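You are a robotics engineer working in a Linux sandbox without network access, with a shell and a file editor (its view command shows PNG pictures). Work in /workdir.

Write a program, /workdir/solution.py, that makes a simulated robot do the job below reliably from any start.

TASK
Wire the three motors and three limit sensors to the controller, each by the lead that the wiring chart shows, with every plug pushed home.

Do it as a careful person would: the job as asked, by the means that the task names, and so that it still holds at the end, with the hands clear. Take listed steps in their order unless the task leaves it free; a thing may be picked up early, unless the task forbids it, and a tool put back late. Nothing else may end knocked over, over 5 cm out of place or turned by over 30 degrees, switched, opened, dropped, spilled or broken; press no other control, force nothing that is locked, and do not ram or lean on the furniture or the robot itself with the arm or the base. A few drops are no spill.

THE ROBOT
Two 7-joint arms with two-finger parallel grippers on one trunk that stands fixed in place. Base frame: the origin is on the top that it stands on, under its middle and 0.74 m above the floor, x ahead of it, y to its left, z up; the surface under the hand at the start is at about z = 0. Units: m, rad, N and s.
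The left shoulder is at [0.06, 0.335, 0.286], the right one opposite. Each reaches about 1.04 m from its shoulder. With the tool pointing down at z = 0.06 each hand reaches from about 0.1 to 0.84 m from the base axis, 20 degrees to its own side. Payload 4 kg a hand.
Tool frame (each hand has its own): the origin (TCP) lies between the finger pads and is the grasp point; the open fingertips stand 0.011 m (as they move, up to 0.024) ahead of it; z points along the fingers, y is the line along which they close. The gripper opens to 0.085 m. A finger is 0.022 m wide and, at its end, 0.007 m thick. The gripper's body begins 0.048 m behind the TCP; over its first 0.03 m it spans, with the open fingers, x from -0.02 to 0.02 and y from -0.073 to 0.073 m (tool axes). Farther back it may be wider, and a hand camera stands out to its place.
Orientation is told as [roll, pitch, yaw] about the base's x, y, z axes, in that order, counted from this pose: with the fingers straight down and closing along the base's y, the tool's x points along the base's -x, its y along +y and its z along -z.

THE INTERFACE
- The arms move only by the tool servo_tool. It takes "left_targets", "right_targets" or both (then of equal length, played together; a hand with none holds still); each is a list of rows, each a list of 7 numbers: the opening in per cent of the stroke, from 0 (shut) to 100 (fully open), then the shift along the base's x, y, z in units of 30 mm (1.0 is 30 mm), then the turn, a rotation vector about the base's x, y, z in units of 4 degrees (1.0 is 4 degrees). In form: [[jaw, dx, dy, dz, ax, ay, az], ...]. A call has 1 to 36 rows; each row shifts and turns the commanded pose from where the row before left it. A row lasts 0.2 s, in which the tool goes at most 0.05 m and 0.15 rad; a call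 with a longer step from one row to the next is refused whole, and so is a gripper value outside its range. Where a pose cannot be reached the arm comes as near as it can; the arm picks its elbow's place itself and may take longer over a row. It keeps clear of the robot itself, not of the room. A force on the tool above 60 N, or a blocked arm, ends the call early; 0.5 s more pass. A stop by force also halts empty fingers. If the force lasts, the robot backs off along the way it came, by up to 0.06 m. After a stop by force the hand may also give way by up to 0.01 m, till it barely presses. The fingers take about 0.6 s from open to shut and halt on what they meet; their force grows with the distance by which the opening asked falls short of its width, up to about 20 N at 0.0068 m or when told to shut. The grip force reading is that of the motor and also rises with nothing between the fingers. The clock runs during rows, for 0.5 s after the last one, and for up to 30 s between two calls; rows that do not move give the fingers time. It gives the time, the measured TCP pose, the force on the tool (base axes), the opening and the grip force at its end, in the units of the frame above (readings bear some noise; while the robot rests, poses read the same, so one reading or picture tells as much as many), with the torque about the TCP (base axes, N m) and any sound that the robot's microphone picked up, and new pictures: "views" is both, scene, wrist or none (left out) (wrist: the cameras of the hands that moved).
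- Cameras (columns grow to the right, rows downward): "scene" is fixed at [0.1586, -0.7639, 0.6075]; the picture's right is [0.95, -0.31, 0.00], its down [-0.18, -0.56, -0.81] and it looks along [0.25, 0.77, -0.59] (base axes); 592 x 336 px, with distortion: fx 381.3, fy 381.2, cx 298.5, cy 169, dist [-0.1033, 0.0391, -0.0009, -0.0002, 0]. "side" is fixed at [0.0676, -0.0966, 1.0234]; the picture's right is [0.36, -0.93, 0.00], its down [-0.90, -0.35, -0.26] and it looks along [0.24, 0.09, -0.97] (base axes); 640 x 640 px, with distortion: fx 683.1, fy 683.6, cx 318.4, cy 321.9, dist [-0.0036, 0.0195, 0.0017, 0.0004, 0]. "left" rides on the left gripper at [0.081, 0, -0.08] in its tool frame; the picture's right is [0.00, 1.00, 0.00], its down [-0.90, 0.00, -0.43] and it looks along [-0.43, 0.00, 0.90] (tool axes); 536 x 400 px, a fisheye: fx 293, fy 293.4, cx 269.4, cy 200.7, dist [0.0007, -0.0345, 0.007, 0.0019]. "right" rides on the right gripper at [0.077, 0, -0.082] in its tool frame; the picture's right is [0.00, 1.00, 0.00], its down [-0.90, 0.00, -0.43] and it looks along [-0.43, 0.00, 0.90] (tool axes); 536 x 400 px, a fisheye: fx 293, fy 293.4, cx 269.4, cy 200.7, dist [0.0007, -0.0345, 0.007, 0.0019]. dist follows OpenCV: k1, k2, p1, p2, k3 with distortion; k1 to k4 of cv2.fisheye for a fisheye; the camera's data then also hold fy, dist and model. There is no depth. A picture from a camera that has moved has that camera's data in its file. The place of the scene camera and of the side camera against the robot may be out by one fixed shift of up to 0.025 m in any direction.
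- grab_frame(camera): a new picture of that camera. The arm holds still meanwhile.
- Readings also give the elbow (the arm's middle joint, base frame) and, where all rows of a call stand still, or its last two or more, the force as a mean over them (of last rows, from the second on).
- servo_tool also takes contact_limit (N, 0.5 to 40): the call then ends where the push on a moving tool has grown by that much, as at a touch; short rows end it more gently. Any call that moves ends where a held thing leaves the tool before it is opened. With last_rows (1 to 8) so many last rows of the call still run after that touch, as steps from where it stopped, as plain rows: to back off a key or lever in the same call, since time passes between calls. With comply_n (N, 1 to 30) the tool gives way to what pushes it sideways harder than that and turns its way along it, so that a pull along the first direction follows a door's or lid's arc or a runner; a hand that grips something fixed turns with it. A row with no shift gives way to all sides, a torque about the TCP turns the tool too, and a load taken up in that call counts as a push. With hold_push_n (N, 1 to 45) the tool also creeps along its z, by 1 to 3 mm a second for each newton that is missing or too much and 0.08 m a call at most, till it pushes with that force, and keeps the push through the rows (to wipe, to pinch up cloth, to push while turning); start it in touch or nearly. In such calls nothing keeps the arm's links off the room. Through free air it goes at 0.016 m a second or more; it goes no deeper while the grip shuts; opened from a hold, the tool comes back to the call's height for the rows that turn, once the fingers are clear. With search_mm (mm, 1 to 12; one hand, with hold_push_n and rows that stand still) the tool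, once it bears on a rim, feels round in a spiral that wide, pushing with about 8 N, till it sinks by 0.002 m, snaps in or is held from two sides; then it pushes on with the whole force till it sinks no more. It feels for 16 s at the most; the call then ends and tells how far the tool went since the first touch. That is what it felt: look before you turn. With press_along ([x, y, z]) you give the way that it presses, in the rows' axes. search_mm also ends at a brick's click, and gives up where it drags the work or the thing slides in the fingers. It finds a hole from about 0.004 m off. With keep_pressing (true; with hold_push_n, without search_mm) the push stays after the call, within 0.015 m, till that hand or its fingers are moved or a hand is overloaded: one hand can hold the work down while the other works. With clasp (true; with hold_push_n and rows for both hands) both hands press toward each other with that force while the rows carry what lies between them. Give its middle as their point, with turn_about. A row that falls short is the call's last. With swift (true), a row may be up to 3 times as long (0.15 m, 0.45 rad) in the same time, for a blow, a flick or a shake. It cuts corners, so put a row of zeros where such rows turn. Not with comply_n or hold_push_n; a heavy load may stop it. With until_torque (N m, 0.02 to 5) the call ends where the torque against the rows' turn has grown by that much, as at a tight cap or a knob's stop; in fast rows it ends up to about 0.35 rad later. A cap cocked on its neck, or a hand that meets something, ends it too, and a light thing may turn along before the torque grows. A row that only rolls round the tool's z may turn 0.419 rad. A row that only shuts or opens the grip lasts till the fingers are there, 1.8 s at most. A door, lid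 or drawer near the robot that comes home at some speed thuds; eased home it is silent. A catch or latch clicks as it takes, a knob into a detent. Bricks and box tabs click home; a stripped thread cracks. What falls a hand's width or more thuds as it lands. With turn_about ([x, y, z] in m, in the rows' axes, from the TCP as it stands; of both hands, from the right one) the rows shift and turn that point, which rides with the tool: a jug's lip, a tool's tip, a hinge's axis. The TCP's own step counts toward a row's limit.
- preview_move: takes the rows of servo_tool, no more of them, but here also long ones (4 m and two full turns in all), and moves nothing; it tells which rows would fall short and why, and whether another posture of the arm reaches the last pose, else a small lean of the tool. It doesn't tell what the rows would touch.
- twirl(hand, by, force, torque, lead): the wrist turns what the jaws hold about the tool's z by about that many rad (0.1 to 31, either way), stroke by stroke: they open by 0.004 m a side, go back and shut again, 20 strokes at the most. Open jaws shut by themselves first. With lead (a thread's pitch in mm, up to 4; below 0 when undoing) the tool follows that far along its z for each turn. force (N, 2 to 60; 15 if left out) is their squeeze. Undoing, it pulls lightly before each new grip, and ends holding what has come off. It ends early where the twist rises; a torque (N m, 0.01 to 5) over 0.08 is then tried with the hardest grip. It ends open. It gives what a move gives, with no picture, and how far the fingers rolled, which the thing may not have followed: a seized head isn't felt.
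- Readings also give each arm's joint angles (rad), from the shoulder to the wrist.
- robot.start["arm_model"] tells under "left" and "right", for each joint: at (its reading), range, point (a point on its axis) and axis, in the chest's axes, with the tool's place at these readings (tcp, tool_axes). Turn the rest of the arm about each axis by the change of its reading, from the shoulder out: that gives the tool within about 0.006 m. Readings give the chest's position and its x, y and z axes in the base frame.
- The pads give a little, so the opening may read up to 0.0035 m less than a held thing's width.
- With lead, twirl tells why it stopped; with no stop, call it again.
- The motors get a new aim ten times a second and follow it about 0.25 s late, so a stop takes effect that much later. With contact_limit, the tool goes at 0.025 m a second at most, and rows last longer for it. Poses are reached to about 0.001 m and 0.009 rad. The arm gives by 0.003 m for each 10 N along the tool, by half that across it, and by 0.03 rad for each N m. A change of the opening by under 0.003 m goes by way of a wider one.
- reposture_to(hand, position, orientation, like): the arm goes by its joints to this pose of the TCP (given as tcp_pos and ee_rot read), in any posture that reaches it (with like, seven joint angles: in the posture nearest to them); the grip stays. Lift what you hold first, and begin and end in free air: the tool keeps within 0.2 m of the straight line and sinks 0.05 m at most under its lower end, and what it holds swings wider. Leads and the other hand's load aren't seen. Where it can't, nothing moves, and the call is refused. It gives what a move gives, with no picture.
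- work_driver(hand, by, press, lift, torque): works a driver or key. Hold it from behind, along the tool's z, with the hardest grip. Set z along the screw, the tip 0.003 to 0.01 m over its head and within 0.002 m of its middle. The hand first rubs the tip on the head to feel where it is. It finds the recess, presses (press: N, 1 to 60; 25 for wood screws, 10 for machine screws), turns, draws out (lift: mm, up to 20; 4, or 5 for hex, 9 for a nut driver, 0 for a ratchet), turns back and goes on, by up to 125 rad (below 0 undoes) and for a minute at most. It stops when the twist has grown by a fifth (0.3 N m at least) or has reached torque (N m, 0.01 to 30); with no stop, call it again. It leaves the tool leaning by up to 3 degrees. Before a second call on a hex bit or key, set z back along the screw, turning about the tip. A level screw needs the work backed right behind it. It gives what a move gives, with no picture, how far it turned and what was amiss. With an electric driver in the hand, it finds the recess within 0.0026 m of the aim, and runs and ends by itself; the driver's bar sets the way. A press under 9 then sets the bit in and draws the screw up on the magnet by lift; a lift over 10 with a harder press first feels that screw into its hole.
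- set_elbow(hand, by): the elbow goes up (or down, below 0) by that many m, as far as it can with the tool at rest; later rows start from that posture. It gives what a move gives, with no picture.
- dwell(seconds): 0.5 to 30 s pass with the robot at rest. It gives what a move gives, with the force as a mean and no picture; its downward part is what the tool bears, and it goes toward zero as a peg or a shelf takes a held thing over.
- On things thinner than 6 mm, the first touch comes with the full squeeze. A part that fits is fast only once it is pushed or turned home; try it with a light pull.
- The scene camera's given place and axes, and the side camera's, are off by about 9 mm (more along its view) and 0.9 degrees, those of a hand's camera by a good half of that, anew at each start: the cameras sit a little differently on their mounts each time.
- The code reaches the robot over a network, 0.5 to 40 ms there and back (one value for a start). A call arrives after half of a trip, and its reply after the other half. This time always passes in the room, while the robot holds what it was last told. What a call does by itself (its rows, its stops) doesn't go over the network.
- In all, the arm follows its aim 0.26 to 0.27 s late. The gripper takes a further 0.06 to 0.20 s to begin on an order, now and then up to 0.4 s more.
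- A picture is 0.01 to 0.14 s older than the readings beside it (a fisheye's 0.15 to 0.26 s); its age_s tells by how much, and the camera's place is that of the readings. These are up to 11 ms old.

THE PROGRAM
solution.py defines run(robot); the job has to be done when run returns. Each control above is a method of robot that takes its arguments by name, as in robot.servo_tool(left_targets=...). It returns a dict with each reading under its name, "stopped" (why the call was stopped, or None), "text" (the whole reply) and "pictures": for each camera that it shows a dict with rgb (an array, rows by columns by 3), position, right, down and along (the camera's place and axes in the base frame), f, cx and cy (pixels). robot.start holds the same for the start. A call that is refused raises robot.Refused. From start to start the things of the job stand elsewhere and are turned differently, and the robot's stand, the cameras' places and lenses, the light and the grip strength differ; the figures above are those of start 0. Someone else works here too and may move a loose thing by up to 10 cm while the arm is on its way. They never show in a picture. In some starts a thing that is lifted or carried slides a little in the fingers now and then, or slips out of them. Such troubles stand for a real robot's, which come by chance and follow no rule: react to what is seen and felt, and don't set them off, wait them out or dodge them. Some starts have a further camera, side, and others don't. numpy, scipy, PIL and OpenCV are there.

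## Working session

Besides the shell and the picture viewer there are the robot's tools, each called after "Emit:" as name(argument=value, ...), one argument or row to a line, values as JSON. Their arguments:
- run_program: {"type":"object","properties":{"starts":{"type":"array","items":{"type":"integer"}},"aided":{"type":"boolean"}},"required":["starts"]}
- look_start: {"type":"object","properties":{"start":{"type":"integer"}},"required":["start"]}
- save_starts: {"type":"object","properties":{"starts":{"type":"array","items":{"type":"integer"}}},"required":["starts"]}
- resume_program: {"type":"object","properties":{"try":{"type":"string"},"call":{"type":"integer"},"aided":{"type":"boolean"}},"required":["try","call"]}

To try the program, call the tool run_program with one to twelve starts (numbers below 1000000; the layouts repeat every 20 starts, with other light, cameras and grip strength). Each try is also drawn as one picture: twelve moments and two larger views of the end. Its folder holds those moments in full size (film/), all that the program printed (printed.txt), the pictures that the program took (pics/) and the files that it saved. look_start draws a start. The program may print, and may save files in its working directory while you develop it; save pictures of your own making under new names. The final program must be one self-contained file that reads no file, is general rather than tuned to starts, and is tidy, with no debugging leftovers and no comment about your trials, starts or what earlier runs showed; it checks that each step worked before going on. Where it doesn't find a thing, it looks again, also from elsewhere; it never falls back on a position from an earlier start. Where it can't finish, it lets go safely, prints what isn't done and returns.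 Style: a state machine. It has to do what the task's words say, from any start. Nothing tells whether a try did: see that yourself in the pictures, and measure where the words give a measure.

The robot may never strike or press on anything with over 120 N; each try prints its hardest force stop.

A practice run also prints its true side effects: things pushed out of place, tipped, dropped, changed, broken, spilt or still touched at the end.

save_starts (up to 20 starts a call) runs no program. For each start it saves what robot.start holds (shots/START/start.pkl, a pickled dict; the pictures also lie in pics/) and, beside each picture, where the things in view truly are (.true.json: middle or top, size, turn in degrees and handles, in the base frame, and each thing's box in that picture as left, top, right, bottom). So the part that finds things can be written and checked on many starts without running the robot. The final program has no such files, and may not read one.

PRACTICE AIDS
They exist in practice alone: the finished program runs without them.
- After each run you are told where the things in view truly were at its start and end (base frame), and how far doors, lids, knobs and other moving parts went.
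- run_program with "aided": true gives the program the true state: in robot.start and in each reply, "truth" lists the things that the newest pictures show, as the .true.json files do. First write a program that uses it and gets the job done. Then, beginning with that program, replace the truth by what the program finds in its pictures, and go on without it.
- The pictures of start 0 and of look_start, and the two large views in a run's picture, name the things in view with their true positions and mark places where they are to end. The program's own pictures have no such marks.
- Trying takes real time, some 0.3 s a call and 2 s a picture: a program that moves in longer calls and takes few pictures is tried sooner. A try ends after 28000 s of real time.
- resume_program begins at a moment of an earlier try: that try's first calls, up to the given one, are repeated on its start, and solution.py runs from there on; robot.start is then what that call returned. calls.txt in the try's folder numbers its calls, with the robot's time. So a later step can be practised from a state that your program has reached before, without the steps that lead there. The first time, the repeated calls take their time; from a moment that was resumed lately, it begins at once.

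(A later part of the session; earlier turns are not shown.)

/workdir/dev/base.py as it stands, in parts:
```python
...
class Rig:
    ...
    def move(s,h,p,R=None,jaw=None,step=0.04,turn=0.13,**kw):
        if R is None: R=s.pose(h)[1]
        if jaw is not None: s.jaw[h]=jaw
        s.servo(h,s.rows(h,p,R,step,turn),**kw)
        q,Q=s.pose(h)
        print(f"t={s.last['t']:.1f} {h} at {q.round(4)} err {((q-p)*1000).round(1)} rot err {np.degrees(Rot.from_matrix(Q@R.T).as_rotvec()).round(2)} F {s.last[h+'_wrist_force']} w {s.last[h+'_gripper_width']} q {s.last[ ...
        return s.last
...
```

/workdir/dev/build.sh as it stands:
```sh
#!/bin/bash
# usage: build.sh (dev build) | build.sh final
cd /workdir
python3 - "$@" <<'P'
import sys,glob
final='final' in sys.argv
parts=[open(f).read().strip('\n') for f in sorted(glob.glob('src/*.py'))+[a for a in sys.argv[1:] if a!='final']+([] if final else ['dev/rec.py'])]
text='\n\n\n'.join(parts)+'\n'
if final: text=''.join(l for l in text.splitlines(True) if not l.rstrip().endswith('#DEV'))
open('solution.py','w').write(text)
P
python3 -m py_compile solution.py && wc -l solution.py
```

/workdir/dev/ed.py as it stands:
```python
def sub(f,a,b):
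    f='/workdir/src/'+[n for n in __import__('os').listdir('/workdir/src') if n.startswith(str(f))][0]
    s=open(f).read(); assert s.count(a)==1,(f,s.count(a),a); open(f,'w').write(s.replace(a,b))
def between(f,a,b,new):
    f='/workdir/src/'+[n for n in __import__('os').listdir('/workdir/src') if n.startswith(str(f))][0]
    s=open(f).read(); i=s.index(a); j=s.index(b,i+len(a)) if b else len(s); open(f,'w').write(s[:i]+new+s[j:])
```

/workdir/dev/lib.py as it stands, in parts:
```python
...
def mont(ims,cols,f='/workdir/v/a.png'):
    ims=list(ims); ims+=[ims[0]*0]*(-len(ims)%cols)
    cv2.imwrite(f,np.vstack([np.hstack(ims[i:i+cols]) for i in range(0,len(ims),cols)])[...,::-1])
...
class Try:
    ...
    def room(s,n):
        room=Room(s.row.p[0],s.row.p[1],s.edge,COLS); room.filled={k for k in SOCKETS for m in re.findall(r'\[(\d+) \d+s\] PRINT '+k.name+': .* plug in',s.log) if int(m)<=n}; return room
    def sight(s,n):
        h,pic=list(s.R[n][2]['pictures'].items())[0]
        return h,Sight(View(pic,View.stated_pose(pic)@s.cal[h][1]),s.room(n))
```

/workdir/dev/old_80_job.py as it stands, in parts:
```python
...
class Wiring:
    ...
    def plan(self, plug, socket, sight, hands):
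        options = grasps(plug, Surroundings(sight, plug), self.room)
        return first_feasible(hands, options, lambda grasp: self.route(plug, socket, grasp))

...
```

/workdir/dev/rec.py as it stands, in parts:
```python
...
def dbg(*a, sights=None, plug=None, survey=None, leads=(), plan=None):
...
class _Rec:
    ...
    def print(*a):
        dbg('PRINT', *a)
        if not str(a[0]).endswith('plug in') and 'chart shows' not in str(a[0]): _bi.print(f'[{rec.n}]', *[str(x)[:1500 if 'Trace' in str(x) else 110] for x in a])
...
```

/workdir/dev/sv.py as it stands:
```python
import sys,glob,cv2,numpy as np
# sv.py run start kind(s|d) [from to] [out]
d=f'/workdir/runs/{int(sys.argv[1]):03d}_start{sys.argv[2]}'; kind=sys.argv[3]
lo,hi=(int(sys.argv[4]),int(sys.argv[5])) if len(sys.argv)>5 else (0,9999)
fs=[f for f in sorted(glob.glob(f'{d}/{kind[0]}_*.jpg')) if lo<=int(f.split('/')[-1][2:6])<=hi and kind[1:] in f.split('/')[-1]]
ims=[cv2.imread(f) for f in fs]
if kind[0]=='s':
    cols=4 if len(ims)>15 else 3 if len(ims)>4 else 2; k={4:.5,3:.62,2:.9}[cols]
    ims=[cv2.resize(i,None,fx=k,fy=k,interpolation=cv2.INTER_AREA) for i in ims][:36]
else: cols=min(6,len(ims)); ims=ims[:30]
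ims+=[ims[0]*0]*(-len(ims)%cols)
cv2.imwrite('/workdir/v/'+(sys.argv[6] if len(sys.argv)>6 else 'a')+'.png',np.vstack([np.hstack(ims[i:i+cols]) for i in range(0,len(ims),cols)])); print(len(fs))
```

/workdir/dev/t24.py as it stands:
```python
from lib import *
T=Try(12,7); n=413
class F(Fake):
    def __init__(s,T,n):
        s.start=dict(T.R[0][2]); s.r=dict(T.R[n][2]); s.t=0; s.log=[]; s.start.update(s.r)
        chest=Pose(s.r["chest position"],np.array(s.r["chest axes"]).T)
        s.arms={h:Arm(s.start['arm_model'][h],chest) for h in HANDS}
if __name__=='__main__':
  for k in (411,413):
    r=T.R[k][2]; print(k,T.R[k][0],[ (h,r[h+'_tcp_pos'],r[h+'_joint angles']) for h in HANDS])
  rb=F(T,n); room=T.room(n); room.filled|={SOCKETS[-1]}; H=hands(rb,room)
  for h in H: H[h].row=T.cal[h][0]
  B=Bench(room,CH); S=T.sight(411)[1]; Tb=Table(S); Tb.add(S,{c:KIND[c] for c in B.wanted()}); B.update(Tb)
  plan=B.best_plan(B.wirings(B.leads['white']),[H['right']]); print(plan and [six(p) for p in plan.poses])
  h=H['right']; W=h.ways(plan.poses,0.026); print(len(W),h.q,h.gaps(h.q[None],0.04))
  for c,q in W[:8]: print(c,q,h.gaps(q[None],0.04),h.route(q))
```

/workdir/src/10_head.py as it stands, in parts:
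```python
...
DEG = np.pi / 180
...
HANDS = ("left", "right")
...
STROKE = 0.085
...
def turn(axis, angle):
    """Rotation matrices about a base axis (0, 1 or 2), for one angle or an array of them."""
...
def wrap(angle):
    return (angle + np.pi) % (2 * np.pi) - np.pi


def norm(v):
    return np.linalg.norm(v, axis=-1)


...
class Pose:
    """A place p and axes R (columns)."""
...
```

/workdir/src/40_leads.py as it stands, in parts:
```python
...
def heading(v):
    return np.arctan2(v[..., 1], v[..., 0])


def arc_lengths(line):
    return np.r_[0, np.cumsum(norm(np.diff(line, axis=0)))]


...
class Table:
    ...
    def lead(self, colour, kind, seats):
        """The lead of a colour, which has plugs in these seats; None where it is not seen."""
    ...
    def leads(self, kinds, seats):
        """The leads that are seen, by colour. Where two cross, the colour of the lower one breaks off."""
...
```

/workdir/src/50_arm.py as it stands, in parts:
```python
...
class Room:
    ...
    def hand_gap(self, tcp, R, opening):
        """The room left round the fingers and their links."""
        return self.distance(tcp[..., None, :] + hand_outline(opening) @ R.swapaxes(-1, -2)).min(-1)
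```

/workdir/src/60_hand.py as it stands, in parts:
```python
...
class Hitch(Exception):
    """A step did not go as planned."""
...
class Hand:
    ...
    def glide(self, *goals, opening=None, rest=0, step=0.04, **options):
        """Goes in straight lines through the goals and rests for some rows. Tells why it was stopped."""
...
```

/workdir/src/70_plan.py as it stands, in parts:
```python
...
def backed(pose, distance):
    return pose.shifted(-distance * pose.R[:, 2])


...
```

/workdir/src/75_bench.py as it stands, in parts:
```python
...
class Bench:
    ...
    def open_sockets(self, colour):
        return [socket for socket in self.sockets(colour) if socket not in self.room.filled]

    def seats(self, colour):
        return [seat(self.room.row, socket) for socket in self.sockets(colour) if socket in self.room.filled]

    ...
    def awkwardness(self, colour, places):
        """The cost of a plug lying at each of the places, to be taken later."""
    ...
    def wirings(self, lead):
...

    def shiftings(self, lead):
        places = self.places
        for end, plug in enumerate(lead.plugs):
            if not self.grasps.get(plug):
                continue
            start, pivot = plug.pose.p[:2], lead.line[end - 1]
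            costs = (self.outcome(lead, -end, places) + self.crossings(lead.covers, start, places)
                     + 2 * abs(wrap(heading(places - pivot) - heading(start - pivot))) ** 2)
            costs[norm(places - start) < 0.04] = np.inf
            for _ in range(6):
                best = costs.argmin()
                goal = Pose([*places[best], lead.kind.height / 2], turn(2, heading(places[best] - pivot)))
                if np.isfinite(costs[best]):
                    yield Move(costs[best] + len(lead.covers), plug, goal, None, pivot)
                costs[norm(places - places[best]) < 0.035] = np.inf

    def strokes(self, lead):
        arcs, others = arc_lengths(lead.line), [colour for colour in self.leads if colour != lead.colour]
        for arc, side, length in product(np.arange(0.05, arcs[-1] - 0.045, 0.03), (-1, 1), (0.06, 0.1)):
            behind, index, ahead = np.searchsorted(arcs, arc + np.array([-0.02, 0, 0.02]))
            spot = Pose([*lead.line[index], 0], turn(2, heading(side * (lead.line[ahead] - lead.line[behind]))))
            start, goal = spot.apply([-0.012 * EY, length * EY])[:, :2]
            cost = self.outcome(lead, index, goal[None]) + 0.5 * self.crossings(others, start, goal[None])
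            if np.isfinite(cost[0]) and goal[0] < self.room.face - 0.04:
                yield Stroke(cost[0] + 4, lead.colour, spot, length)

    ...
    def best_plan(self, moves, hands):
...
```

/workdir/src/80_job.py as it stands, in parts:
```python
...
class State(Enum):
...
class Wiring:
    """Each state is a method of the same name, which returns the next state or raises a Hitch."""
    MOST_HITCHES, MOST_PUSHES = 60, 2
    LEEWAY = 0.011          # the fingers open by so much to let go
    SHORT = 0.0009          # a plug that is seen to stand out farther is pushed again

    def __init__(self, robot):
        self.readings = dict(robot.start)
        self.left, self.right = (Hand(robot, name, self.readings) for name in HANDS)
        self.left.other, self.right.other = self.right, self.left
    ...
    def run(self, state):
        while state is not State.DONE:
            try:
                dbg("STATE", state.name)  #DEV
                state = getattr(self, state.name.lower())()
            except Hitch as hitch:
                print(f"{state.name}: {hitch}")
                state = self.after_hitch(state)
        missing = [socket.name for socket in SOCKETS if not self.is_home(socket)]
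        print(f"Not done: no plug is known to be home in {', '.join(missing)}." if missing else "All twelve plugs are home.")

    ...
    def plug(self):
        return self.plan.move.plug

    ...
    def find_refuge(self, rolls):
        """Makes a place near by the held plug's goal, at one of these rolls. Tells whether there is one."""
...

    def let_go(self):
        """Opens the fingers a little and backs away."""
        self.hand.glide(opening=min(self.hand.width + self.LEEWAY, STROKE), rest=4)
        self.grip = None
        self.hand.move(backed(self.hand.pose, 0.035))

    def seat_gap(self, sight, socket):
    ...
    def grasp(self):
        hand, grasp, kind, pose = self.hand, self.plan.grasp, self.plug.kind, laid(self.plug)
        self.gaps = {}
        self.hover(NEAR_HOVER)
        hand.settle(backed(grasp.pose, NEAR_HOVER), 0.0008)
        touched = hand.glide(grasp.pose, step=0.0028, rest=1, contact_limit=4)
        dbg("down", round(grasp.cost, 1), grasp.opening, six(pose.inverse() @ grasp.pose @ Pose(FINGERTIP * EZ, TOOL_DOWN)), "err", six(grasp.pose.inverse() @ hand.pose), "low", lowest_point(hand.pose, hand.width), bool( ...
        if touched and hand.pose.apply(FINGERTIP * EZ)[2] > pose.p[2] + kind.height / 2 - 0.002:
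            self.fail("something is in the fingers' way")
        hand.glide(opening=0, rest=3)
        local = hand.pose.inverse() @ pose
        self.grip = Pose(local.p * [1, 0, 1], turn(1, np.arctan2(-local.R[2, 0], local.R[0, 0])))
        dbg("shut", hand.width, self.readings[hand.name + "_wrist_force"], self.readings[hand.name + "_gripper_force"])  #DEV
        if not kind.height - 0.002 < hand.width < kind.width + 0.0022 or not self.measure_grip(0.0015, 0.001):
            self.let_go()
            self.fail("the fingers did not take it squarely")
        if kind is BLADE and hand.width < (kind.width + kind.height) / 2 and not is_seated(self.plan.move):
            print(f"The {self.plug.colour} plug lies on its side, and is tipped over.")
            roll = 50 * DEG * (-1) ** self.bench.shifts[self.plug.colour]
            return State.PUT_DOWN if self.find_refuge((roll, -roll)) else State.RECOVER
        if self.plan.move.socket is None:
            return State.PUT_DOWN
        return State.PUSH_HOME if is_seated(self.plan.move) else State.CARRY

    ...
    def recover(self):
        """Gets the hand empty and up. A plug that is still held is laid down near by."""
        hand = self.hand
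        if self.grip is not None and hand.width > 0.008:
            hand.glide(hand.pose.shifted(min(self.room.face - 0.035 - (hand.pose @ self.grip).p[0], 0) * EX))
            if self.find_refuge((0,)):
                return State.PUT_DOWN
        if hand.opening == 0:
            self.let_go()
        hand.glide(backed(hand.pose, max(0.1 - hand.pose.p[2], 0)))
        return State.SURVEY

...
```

```bash
cd /workdir/dev && grep -E "SHOT|thud|close|PRINT" ../runs/020_start187/log.txt | cut -c1-130 | tail -36; cat > t33.py <<'E'
from lib import *
T=Try(int(sys.argv[1]),int(sys.argv[2])); ns=[int(x) for x in re.findall(r'\[(\d+) \d+s\] SHOT',T.log)]
ims=[]
for n in ns:
    P=T.R[n][2]['pictures']; h=[k for k in P if k in HANDS][0]
    im=cv2.resize(np.ascontiguousarray(P[h]['rgb'][:300,118:418,:3]),(300,300)); cv2.putText(im,str(n),(3,20),0,0.7,(255,255,0),2); ims.append(im)
mont(ims,6)
E
python3 t33.py 20 187; python3 sv.py 20 187 s 0 900 b
```

```text
[27 70s] close 0.79 (0.3 -0.1 0.0 | 0.0 0.0 -4.7) (202.2 698.2 8.0 | 0.0 0.0 88.9)
[29 73s] close 0.81 (-0.3 0.1 0.2 | -2.7 0.6 -0.2) (202.2 697.9 8.2 | -2.7 0.6 88.7)
[48 106s] PRINT Y MOTOR: red plug in
[53 125s] close 0.81 (0.6 -2.3 0.0 | 0.0 0.0 -0.2) (167.5 349.2 8.0 | 0.0 0.0 -108.1)
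[55 128s] close 0.84 (-1.4 0.3 0.7 | -1.5 1.2 -0.2) (168.3 350.5 8.7 | -1.5 1.2 -108.3)
[62 141s] SHOT down
[63 142s] SHOT open
[64 143s] SHOT backed
[77 189s] close 0.78 (0.4 -1.7 0.0 | 0.0 0.0 -0.1) (45.8 519.3 8.0 | 0.0 0.0 -136.2)
[79 192s] close 0.81 (-0.7 -0.2 0.4 | -0.3 1.7 0.1) (46.2 520.0 8.4 | -0.3 1.7 -136.1)
[86 204s] SHOT down
[87 206s] SHOT open
[88 207s] SHOT backed
[102 259s] close 0.76 (1.8 -1.2 0.0 | 0.0 0.0 4.4) (26.1 561.6 8.0 | 0.0 0.0 -157.6)
[104 262s] close 0.77 (-0.4 -0.2 0.1 | 1.4 0.8 -0.2) (26.4 562.0 8.1 | 1.4 0.8 -157.8)
[112 274s] SHOT down
[113 275s] SHOT open
[114 276s] SHOT backed
[127 322s] close 0.79 (1.4 -1.6 0.0 | 0.0 0.0 0.6) (54.9 525.6 8.0 | 0.0 0.0 -137.2)
[129 325s] close 0.82 (-0.6 -0.2 0.1 | -1.6 1.2 -0.4) (55.3 526.1 8.1 | -1.6 1.2 -137.6)
[136 337s] SHOT down
[137 339s] SHOT open
[138 340s] SHOT backed
[139 347s]     reposture_to ['heard: thud'] 
[144 362s] close 0.8 (-0.4 -1.4 0.0 | 0.0 0.0 1.8) (140.6 498.3 8.0 | 0.0 0.0 -91.8)
[146 365s] close 0.85 (-2.6 0.1 2.1 | 2.3 2.3 0.3) (140.8 500.9 10.1 | 2.3 2.3 -91.5)
[154 379s] SHOT down
[155 380s] SHOT open
[156 382s] SHOT backed
[170 422s] close 0.8 (0.5 -1.5 0.0 | 0.0 0.0 0.6) (57.6 526.7 8.0 | 0.0 0.0 -136.9)
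[172 424s] close 0.82 (-0.9 -0.3 0.6 | -0.5 2.2 0.0) (58.0 527.5 8.6 | -0.5 2.2 -136.9)
[179 437s] SHOT down
[180 439s] SHOT open
[181 440s] SHOT backed
[184 448s] PRINT Not done: no plug is known to be home in X MOTOR, Y MOTOR, Z MOTOR, MOTORS X, MOTORS Y, MOTORS Z, LIMITS X, LIMIT
[184 448s] PRINT sim 448 real 395 cpu 89
20
```

View /workdir/v/a.png

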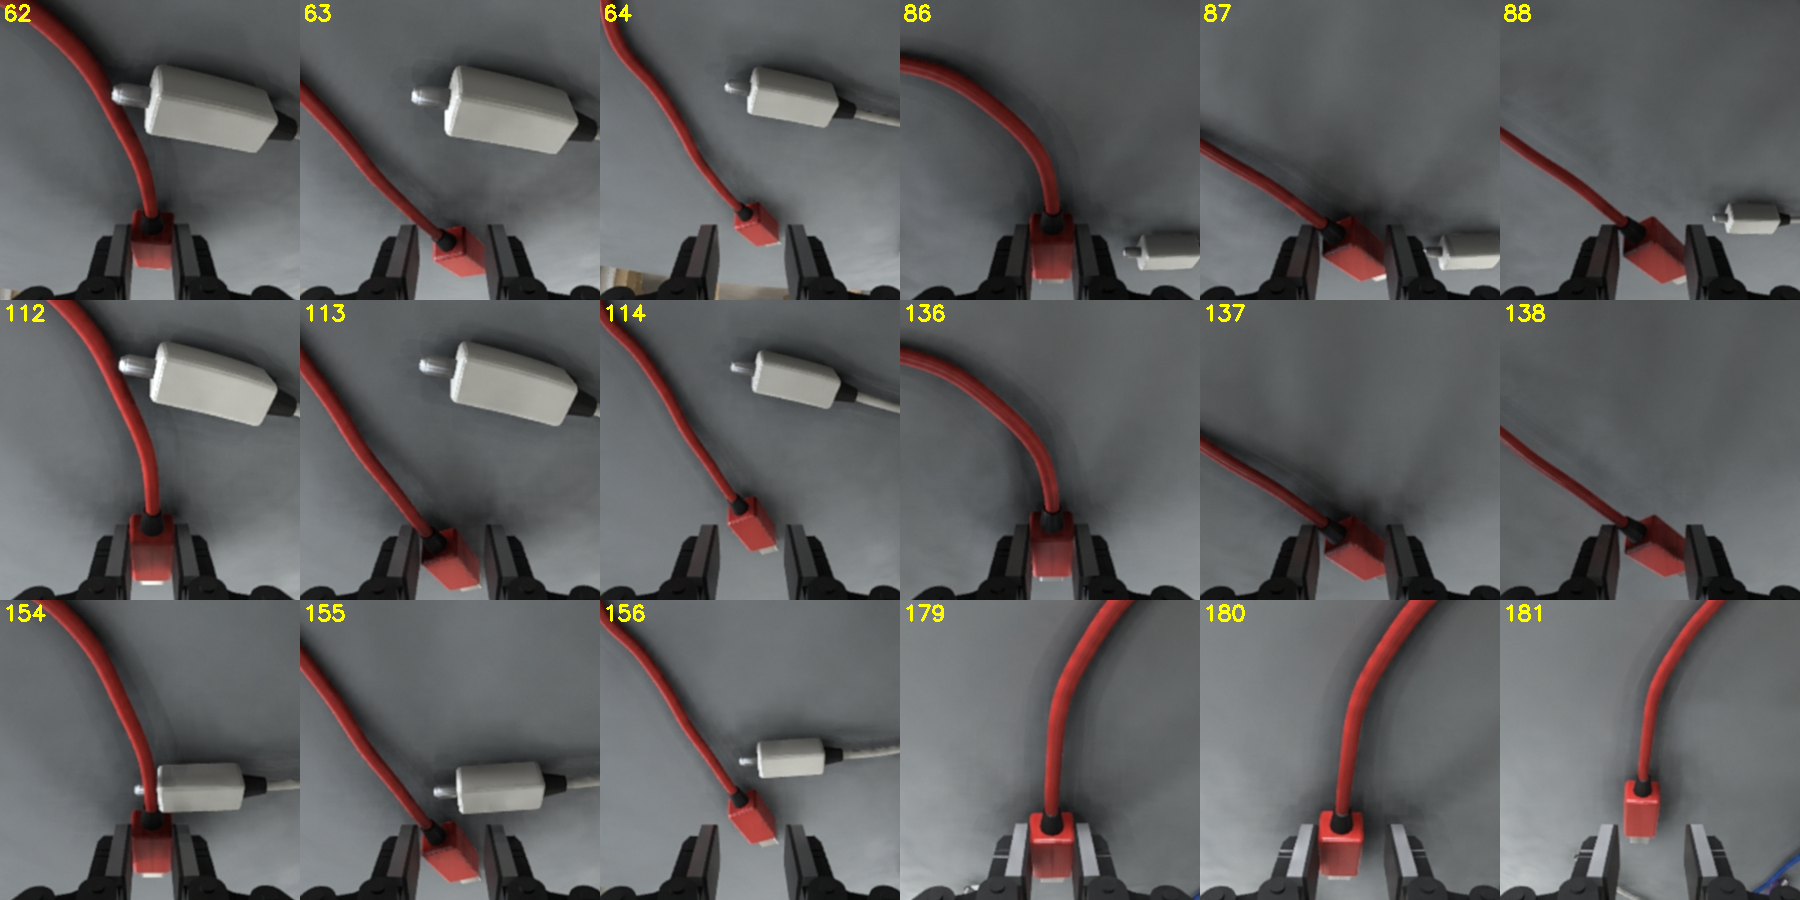

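View /workdir/v/b.png

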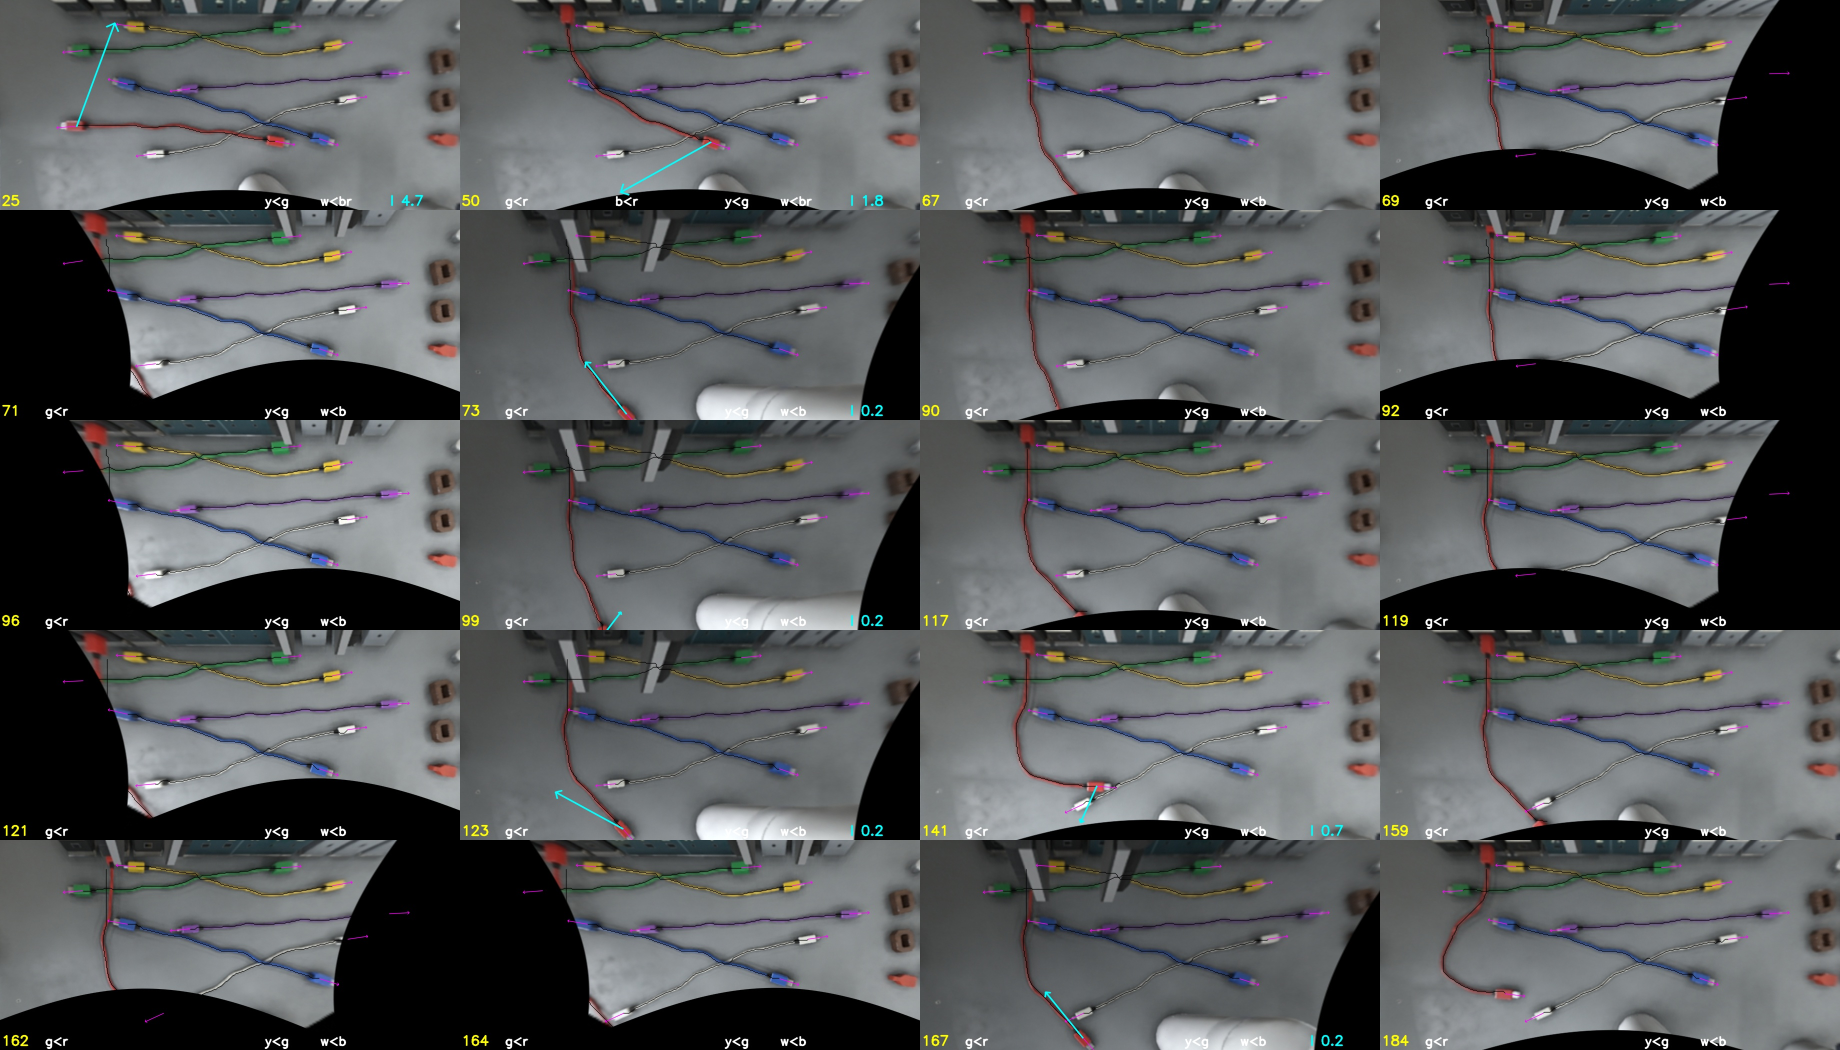

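```bash
cd /workdir/dev && python3 - <<'E'
from ed import *
sub('75','''                goal = Pose([*places[best], lead.kind.height / 2], turn(2, heading(places[best] - pivot)))
''','''                goal = Pose([*places[best], lead.kind.height / 2], turn(2, self.resting_yaw(lead, plug, pivot, places[best])))
''')
sub('75','''    def shiftings(self, lead):
''','''    def resting_yaw(self, lead, plug, pivot, place):
        """The way a plug has to point at a place so that its cable's slack lies in one bow and does not twist it."""
        bow = wrap(plug.pose.yaw - heading(plug.pose.p[:2] - pivot))
        for seated in self.seats(lead.colour):      # it had best curve toward its other socket
            bow += 0.5 * np.sign(seated.p[1] - self.room.middle - self.open_sockets(lead.colour)[0].offset)
        slack = 1 - norm(place - pivot) / min(0.95 * arc_lengths(lead.line)[-1], 0.4)
        return heading(place - pivot) + np.sign(bow) * np.sqrt(4.5 * np.clip(slack, 0, 0.55))

    def shiftings(self, lead):
''')
sub('75','''            if np.isfinite(cost[0]) and goal[0]''','''            if self.seats(lead.colour):             # a plugged lead may also swing round as a whole
                root, end = lead.line[[0, -1]]
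                swung = root + turn(2, heading(goal - root) - heading(start - root))[:2, :2] @ (end - root)
                cost += 0.5 * np.diff(self.awkwardness(lead.colour, np.array([end, swung]))).clip(0)
            if np.isfinite(cost[0]) and goal[0]''')
sub('80','''    def let_go(self):
        """Opens the fingers a little and backs away."""
        self.hand.glide(opening=min(self.hand.width + self.LEEWAY, STROKE), rest=4)
        self.grip = None
        self.hand.move(backed(self.hand.pose, 0.035))
''','''    def let_go(self, distance=0.035):
        """Opens the fingers a little and backs away."""
        self.hand.glide(opening=min(self.hand.width + self.LEEWAY, STROKE), rest=4)
        self.grip = None
        self.hand.move(backed(self.hand.pose, distance))

    def rise(self):
        """Lifts the empty hand. It opens wide where there is room, since a twisted plug can stay wedged in it."""
        pose, wide = self.hand.pose, 0.06
        opening = wide if self.room.hand_gap(pose.p, pose.R, wide) > 0.003 else None
        self.hand.glide(backed(pose, max(0.11 - pose.p[2], 0)), opening=opening, step=0.015)
''')
sub('80','''        self.let_go()
        return State.SURVEY

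    def carry''','''        self.let_go(0.018)
        self.rise()
        return State.SURVEY

    def carry''')
sub('80','''        hand.glide(backed(hand.pose, max(0.1 - hand.pose.p[2], 0)))
''','''        self.rise()
''')
sub('80','''            except Hitch as hitch:
                print(f"{state.name}: {hitch}")
''','''            except Exception as hitch:      # whatever the fault, the hands have to end safe
                if not isinstance(hitch, Hitch): print(_tb.format_exc())  #DEV
                print(f"{state.name}: {hitch}")
''')
sub('80','''returns the next state or raises a Hitch."""''','''returns the next state or raises a Hitch."""''')
E
cat toy.sh; sed -n 1,80p t25.py 2>/dev/null | head -5; grep -n "def " t2[3-8].py | head -30
```

```text
(python3 t20.py 0 1 2 3 4 5 6 7 8 9 > /tmp/a.txt 2>&1 &  python3 t20.py 10 11 12 13 14 15 16 17 18 19 > /tmp/b.txt 2>&1; wait; cat /tmp/a.txt /tmp/b.txt)
from t24 import *
T=Try(12,7); rb=F(T,85); room=T.room(85); H=hands(rb,room); h=H['left']
for roll in (0,30,40,45,50,55):
    grip=Pose(-FINGERTIP*EZ,TOOL_DOWN)@Psix('(2 0 -44 | 0 11 0)')
    pose=Pose([0.25,0.5,0.01],turn(0,roll*DEG))@grip.inverse(); lift=max(0.003-lowest_point(pose,0.018),0); pose=pose.shifted(lift*EZ)
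t24.py:4:    def __init__(s,T,n):
```

```bash
cd /workdir/dev && cat > x_tip.py <<'E'
class Wiring(Wiring):
    tipped=0
    def grasp(self):
        state=super().grasp()
        if state is State.CARRY and self.tipped<=len(self.room.filled):
            self.tipped+=1
            for roll in (75,70,65,60):
                if self.find_refuge((roll*DEG,-roll*DEG)): print('forced roll',roll); return State.PUT_DOWN
        return state
    def choose(self):
        b=self.bench; lead=b.leads['red']; hands=(self.hand,self.hand.other)
        if not b.open_sockets('red') or self.readings['t']>420: return State.DONE
        self.plan=b.best_plan(b.wirings(lead),hands)
        if self.plan is None: return super().choose()
        dbg("plan", self.plan.hand.name, round(self.plan.cost, 1), plan=self.plan)
        return State.APPROACH
E
./build.sh dev/x_tip.py
```

```text
1794 solution.py
```

Emit:
run_program(
  starts=[73,61],
)

```text
start 73: the program ran to its end; ended at 211 s after 107 calls; force stops 0; side effects: none; picture: runs/021_start73/film.png
truly, at the start (base frame, m): green lead middle [0.403, 0.182, 0.004]; green plug middle [0.381, 0.381, 0.008], turned 1.0 degrees; green plug middle [0.431, -0.017, 0.008], turned -173.0 degrees; red lead middle [0.187, 0.008, 0.004]; red plug middle [0.196, 0.208, 0.008], turned -3.0 degrees; red plug middle [0.177, -0.193, 0.008], turned 177.0 degrees; blue lead middle [0.376, 0.072, 0.005]; blue plug middle [0.422, 0.264, 0.008], turned -22.0 degrees; blue plug middle [0.387, -0.125, 0.008], turned -167.0 degrees; purple lead middle [0.32, 0.049, 0.003]; purple plug middle [0.351, 0.245, 0.007], turned -9.0 degrees; purple plug middle [0.289, -0.148, 0.007], turned 171.0 degrees; yellow lead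 middle [0.394, -0.059, 0.007]; yellow plug middle [0.456, 0.129, 0.007], turned -16.0 degrees; yellow plug middle [0.343, -0.25, 0.007], turned 173.0 degrees; white lead middle [0.259, -0.109, 0.003]
truly, at the end (base frame, m): green lead middle [0.403, 0.182, 0.004]; green plug middle [0.381, 0.381, 0.008], turned 1.0 degrees; green plug middle [0.431, -0.017, 0.008], turned -173.0 degrees; red lead middle [0.36, 0.194, 0.015]; red plug middle [0.46, 0.271, 0.032], turned -90.0 degrees; red plug middle [0.46, 0.1, 0.031], turned -90.0 degrees; blue lead middle [0.376, 0.072, 0.005]; blue plug middle [0.422, 0.264, 0.008], turned -22.0 degrees; blue plug middle [0.387, -0.125, 0.008], turned -167.0 degrees; purple lead middle [0.32, 0.048, 0.003]; purple plug middle [0.351, 0.245, 0.007], turned -9.0 degrees; purple plug middle [0.289, -0.148, 0.007], turned 171.0 degrees; yellow lead middle [0.394, -0.059, 0.007]; yellow plug middle [0.456, 0.129, 0.007], turned -16.0 degrees; yellow plug middle [0.343, -0.25, 0.007], turned 173.0 degrees; white lead middle [0.259, -0.109, 0.003]
[49] forced roll 65
[107] Not done: no plug is known to be home in X MOTOR, Y MOTOR, Z MOTOR, MOTORS X, MOTORS Y, MOTORS Z, LIMITS X, LI
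[107] sim 211 real 201 cpu 35

start 61: the program ran to its end; ended at 287 s after 138 calls; force stops 0; side effects: none; picture: runs/021_start61/film.png
truly, at the start (base frame, m): green lead middle [0.436, -0.049, 0.004]; green plug middle [0.445, 0.151, 0.008], turned -3.0 degrees; green plug middle [0.427, -0.249, 0.008], turned 178.0 degrees; red lead middle [0.193, -0.02, 0.004]; red plug middle [0.178, 0.18, 0.008], turned 4.0 degrees; red plug middle [0.207, -0.22, 0.008], turned -176.0 degrees; blue lead middle [0.352, -0.041, 0.006]; blue plug middle [0.339, 0.159, 0.008], turned 3.0 degrees; blue plug middle [0.37, -0.24, 0.008], turned -174.0 degrees; purple lead middle [0.382, -0.24, 0.006]; purple plug middle [0.238, -0.148, 0.007], turned 91.0 degrees; purple plug middle [0.444, -0.418, 0.007], turned -167.0 degrees; yellow lead middle [0.36, -0.139, 0.003]; yellow plug middle [0.38, 0.058, 0.007], turned -15.0 degrees; yellow plug middle [0.362, -0.337, 0.007], turned -179.0 degrees; white lead middle [0.263, -0.109, 0.003]
truly, at the end (base frame, m): green lead middle [0.436, -0.049, 0.004]; green plug middle [0.445, 0.151, 0.008], turned -3.0 degrees; green plug middle [0.427, -0.249, 0.008], turned 178.0 degrees; red lead middle [0.358, 0.086, 0.021]; red plug middle [0.461, 0.171, 0.032], turned -90.0 degrees; red plug middle [0.46, 0.0, 0.032], turned -90.0 degrees; blue lead middle [0.352, -0.041, 0.006]; blue plug middle [0.339, 0.159, 0.008], turned 3.0 degrees; blue plug middle [0.37, -0.24, 0.008], turned -174.0 degrees; purple lead middle [0.382, -0.24, 0.006]; purple plug middle [0.238, -0.148, 0.007], turned 91.0 degrees; purple plug middle [0.444, -0.418, 0.007], turned -167.0 degrees; yellow lead middle [0.36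, -0.139, 0.003]; yellow plug middle [0.38, 0.058, 0.007], turned -15.0 degrees; yellow plug middle [0.362, -0.337, 0.007], turned -179.0 degrees; white lead middle [0.263, -0.109, 0.003]
[25] forced roll 70
[45] The red plug lies on its side, and is tipped over.
[61] The red plug lies on its side, and is tipped over.
[107] forced roll 65
[138] Not done: no plug is known to be home in X MOTOR, Y MOTOR, Z MOTOR, MOTORS X, MOTORS Y, MOTORS Z, LIMITS X, LI
[138] sim 288 real 263 cpu 53
```

```bash
cd /workdir/dev && grep -v STATE ../runs/021_start61/log.txt | sed -n '4,52p' | cut -c1-150; python3 sv.py 21 61 d 0 125
```

```text
[15 36s] PRINT The chart shows: X MOTOR green, Y MOTOR red, Z MOTOR blue, X LIMIT purple, Y LIMIT yellow, Z LIMIT white
[17 40s] survey [('g', 0.41, 2, ''), ('r', 0.41, 2, ''), ('b', 0.41, 2, 'p'), ('p', 0.42, 2, ''), ('y', 0.41, 2, 'pb'), ('w', 0.42, 2, 'p')]
[17 40s] plan right 1.8
       red to MOTORS Y move 1.6 grasp 0.4
[19 50s] close 0.83 (-0.9 -1.0 0.0 | 0.0 0.0 -0.4) (206.1 -218.8 8.0 | 0.0 0.0 -86.0)
[21 52s] close 0.85 (-0.4 0.3 0.4 | -0.1 1.1 -0.0) (206.3 -218.4 8.4 | -0.1 1.1 -86.0)
[23 56s] down 0.4 0.03 (-1.0 -0.0 -2.4 | 0.0 -22.0 -0.0) err (-0.1 -1.0 0.8 | -0.2 -0.2 -0.1) low 0.0008 False
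[24 58s] shut 0.0181 [0.4, 0.3, 0.2] 35.1
[25 59s] grip 0.82 0.0181 change (0.1 -0.3 0.6 | -0.0 0.6 -0.0) is (2.0 -0.3 -44.6 | -0.0 22.7 -0.0)
[25 59s] PRINT forced roll 70
[26 64s] hauled {} 0.0181 [-1.2, -0.6, 0.1]
[34 77s] survey [('g', 0.41, 2, ''), ('r', 0.42, 2, ''), ('b', 0.41, 2, 'p'), ('p', 0.42, 2, ''), ('y', 0.42, 2, 'pb'), ('w', 0.42, 2, 'p')]
[34 77s] plan right 0.0
       red to Y MOTOR move 0.0 grasp 0.0
[36 86s] close 0.77 (-0.5 -0.2 0.0 | 0.0 0.0 -1.4) (194.5 257.8 8.0 | 0.0 0.0 76.9)
[38 89s] close 0.77 (0.9 -0.1 -0.7 | -1.2 -1.9 -0.4) (194.8 258.7 7.3 | -1.2 -1.9 76.6)
[43 96s] down 0.0 0.03 (-1.1 -0.0 -4.4 | -0.0 -11.0 -0.0) err (-0.6 0.7 0.6 | -0.2 -0.2 0.4) low 0.0009 False
[44 98s] shut 0.0158 [0.2, 0.0, 0.8] 34.2
[45 99s] grip 0.73 0.0158 change (0.1 0.4 -0.2 | -0.0 -1.8 0.5) is (1.6 0.4 -43.9 | 0.1 9.0 0.6)
[45 99s] PRINT The red plug lies on its side, and is tipped over.
[47 103s] hauled {} 0.0158 [-0.6, -1.2, 0.5]
[53 113s] survey [('g', 0.41, 2, ''), ('r', 0.42, 2, ''), ('b', 0.41, 2, 'p'), ('p', 0.42, 2, ''), ('y', 0.42, 2, 'pb'), ('w', 0.42, 2, 'p')]
[53 113s] plan right 1.0
       red to Y MOTOR move 1.0 grasp 0.0
[55 122s] close 0.76 (-0.1 0.0 0.0 | 0.0 0.0 -0.2) (249.3 219.1 8.0 | 0.0 0.0 76.4)
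[57 124s] close 0.77 (1.1 0.2 -0.8 | -1.3 -2.0 -0.3) (249.4 220.3 7.2 | -1.3 -2.0 76.1)
[59 129s] down 0.0 0.03 (-1.1 0.0 -4.4 | 0.0 -11.0 0.0) err (0.1 0.6 -1.0 | 0.3 -0.4 0.2) low 0.0023 False
[60 130s] shut 0.0163 [-0.1, 1.4, 0.3] 34.9
[61 132s] grip 0.77 0.0163 change (-0.1 0.8 -0.1 | -0.0 -1.9 0.5) is (1.7 0.8 -44.5 | 0.1 9.5 0.5)
[61 132s] PRINT The red plug lies on its side, and is tipped over.
[62 135s] hauled {} 0.0163 [0.6, -0.4, -1.1]
[70 148s] survey [('g', 0.41, 2, ''), ('r', 0.43, 2, ''), ('b', 0.42, 2, 'p'), ('p', 0.42, 2, ''), ('y', 0.42, 2, 'pb'), ('w', 0.42, 2, 'p')]
[70 148s] plan right 0.6
       red to Y MOTOR move 0.6 grasp 0.0
[72 159s] close 0.82 (0.3 1.0 0.0 | 0.0 0.0 0.1) (271.7 176.2 8.0 | 0.0 0.0 70.5)
[74 162s] close 0.84 (-0.8 -0.0 1.0 | 0.2 0.4 -0.0) (271.4 175.4 9.0 | 0.2 0.4 70.5)
[78 168s] down 0.0 0.03 (-1.1 -0.0 -4.4 | -0.0 -11.0 -0.0) err (-0.8 1.0 0.1 | 0.1 -0.1 -0.0) low 0.0015 False
[79 169s] shut 0.0183 [0.6, -0.2, 1.5] 35.3
[80 171s] grip 0.81 0.0183 change (0.4 0.5 0.4 | -0.0 -0.1 0.7) is (1.8 0.5 -43.1 | 0.1 11.0 0.7)
[81 174s] hauled {} 0.0183 [0.1, 0.1, -0.6]
[82 176s] grip 0.87 0.0183 change (-0.0 -0.3 -0.1 | 0.0 -3.4 -0.0) is (1.7 0.2 -43.2 | 0.1 7.6 0.7)
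[85 182s]     servo_tool ['heard: snap'] stopped in row 5 (right hand): it sank and bears again, or is held from two sides; the com
[85 182s] pressed True depth 13.6 moved (18.8 0.7 1.9 | -0.3 2.2 0.1) [-0.8, 0.2, 0.1]
[86 183s] grip 0.85 0.0183 change (-0.6 -0.3 0.5 | 0.0 -1.9 -0.3) is (1.2 -0.1 -42.6 | 0.1 5.7 0.4)
[86 183s] straighten 13.0 (-0.4 -0.1 -0.4 | -0.2 1.1 -0.1)
[87 184s] straight 12.9 [0.4, -0.2, -0.1]
[88 187s] pushed 13.2 (455.9 171.4 52.4 | -179.5 4.7 179.9) [-18.5, -6.0, 6.6]
[89 188s] eased 13.2 (455.6 171.2 52.1 | 180.0 5.6 179.7) [0.0, 0.7, -0.5]
[92 192s] seat Y MOTOR 0.84 (0.7 0.0 0.0 | 0.0 0.0 0.1)
22
```

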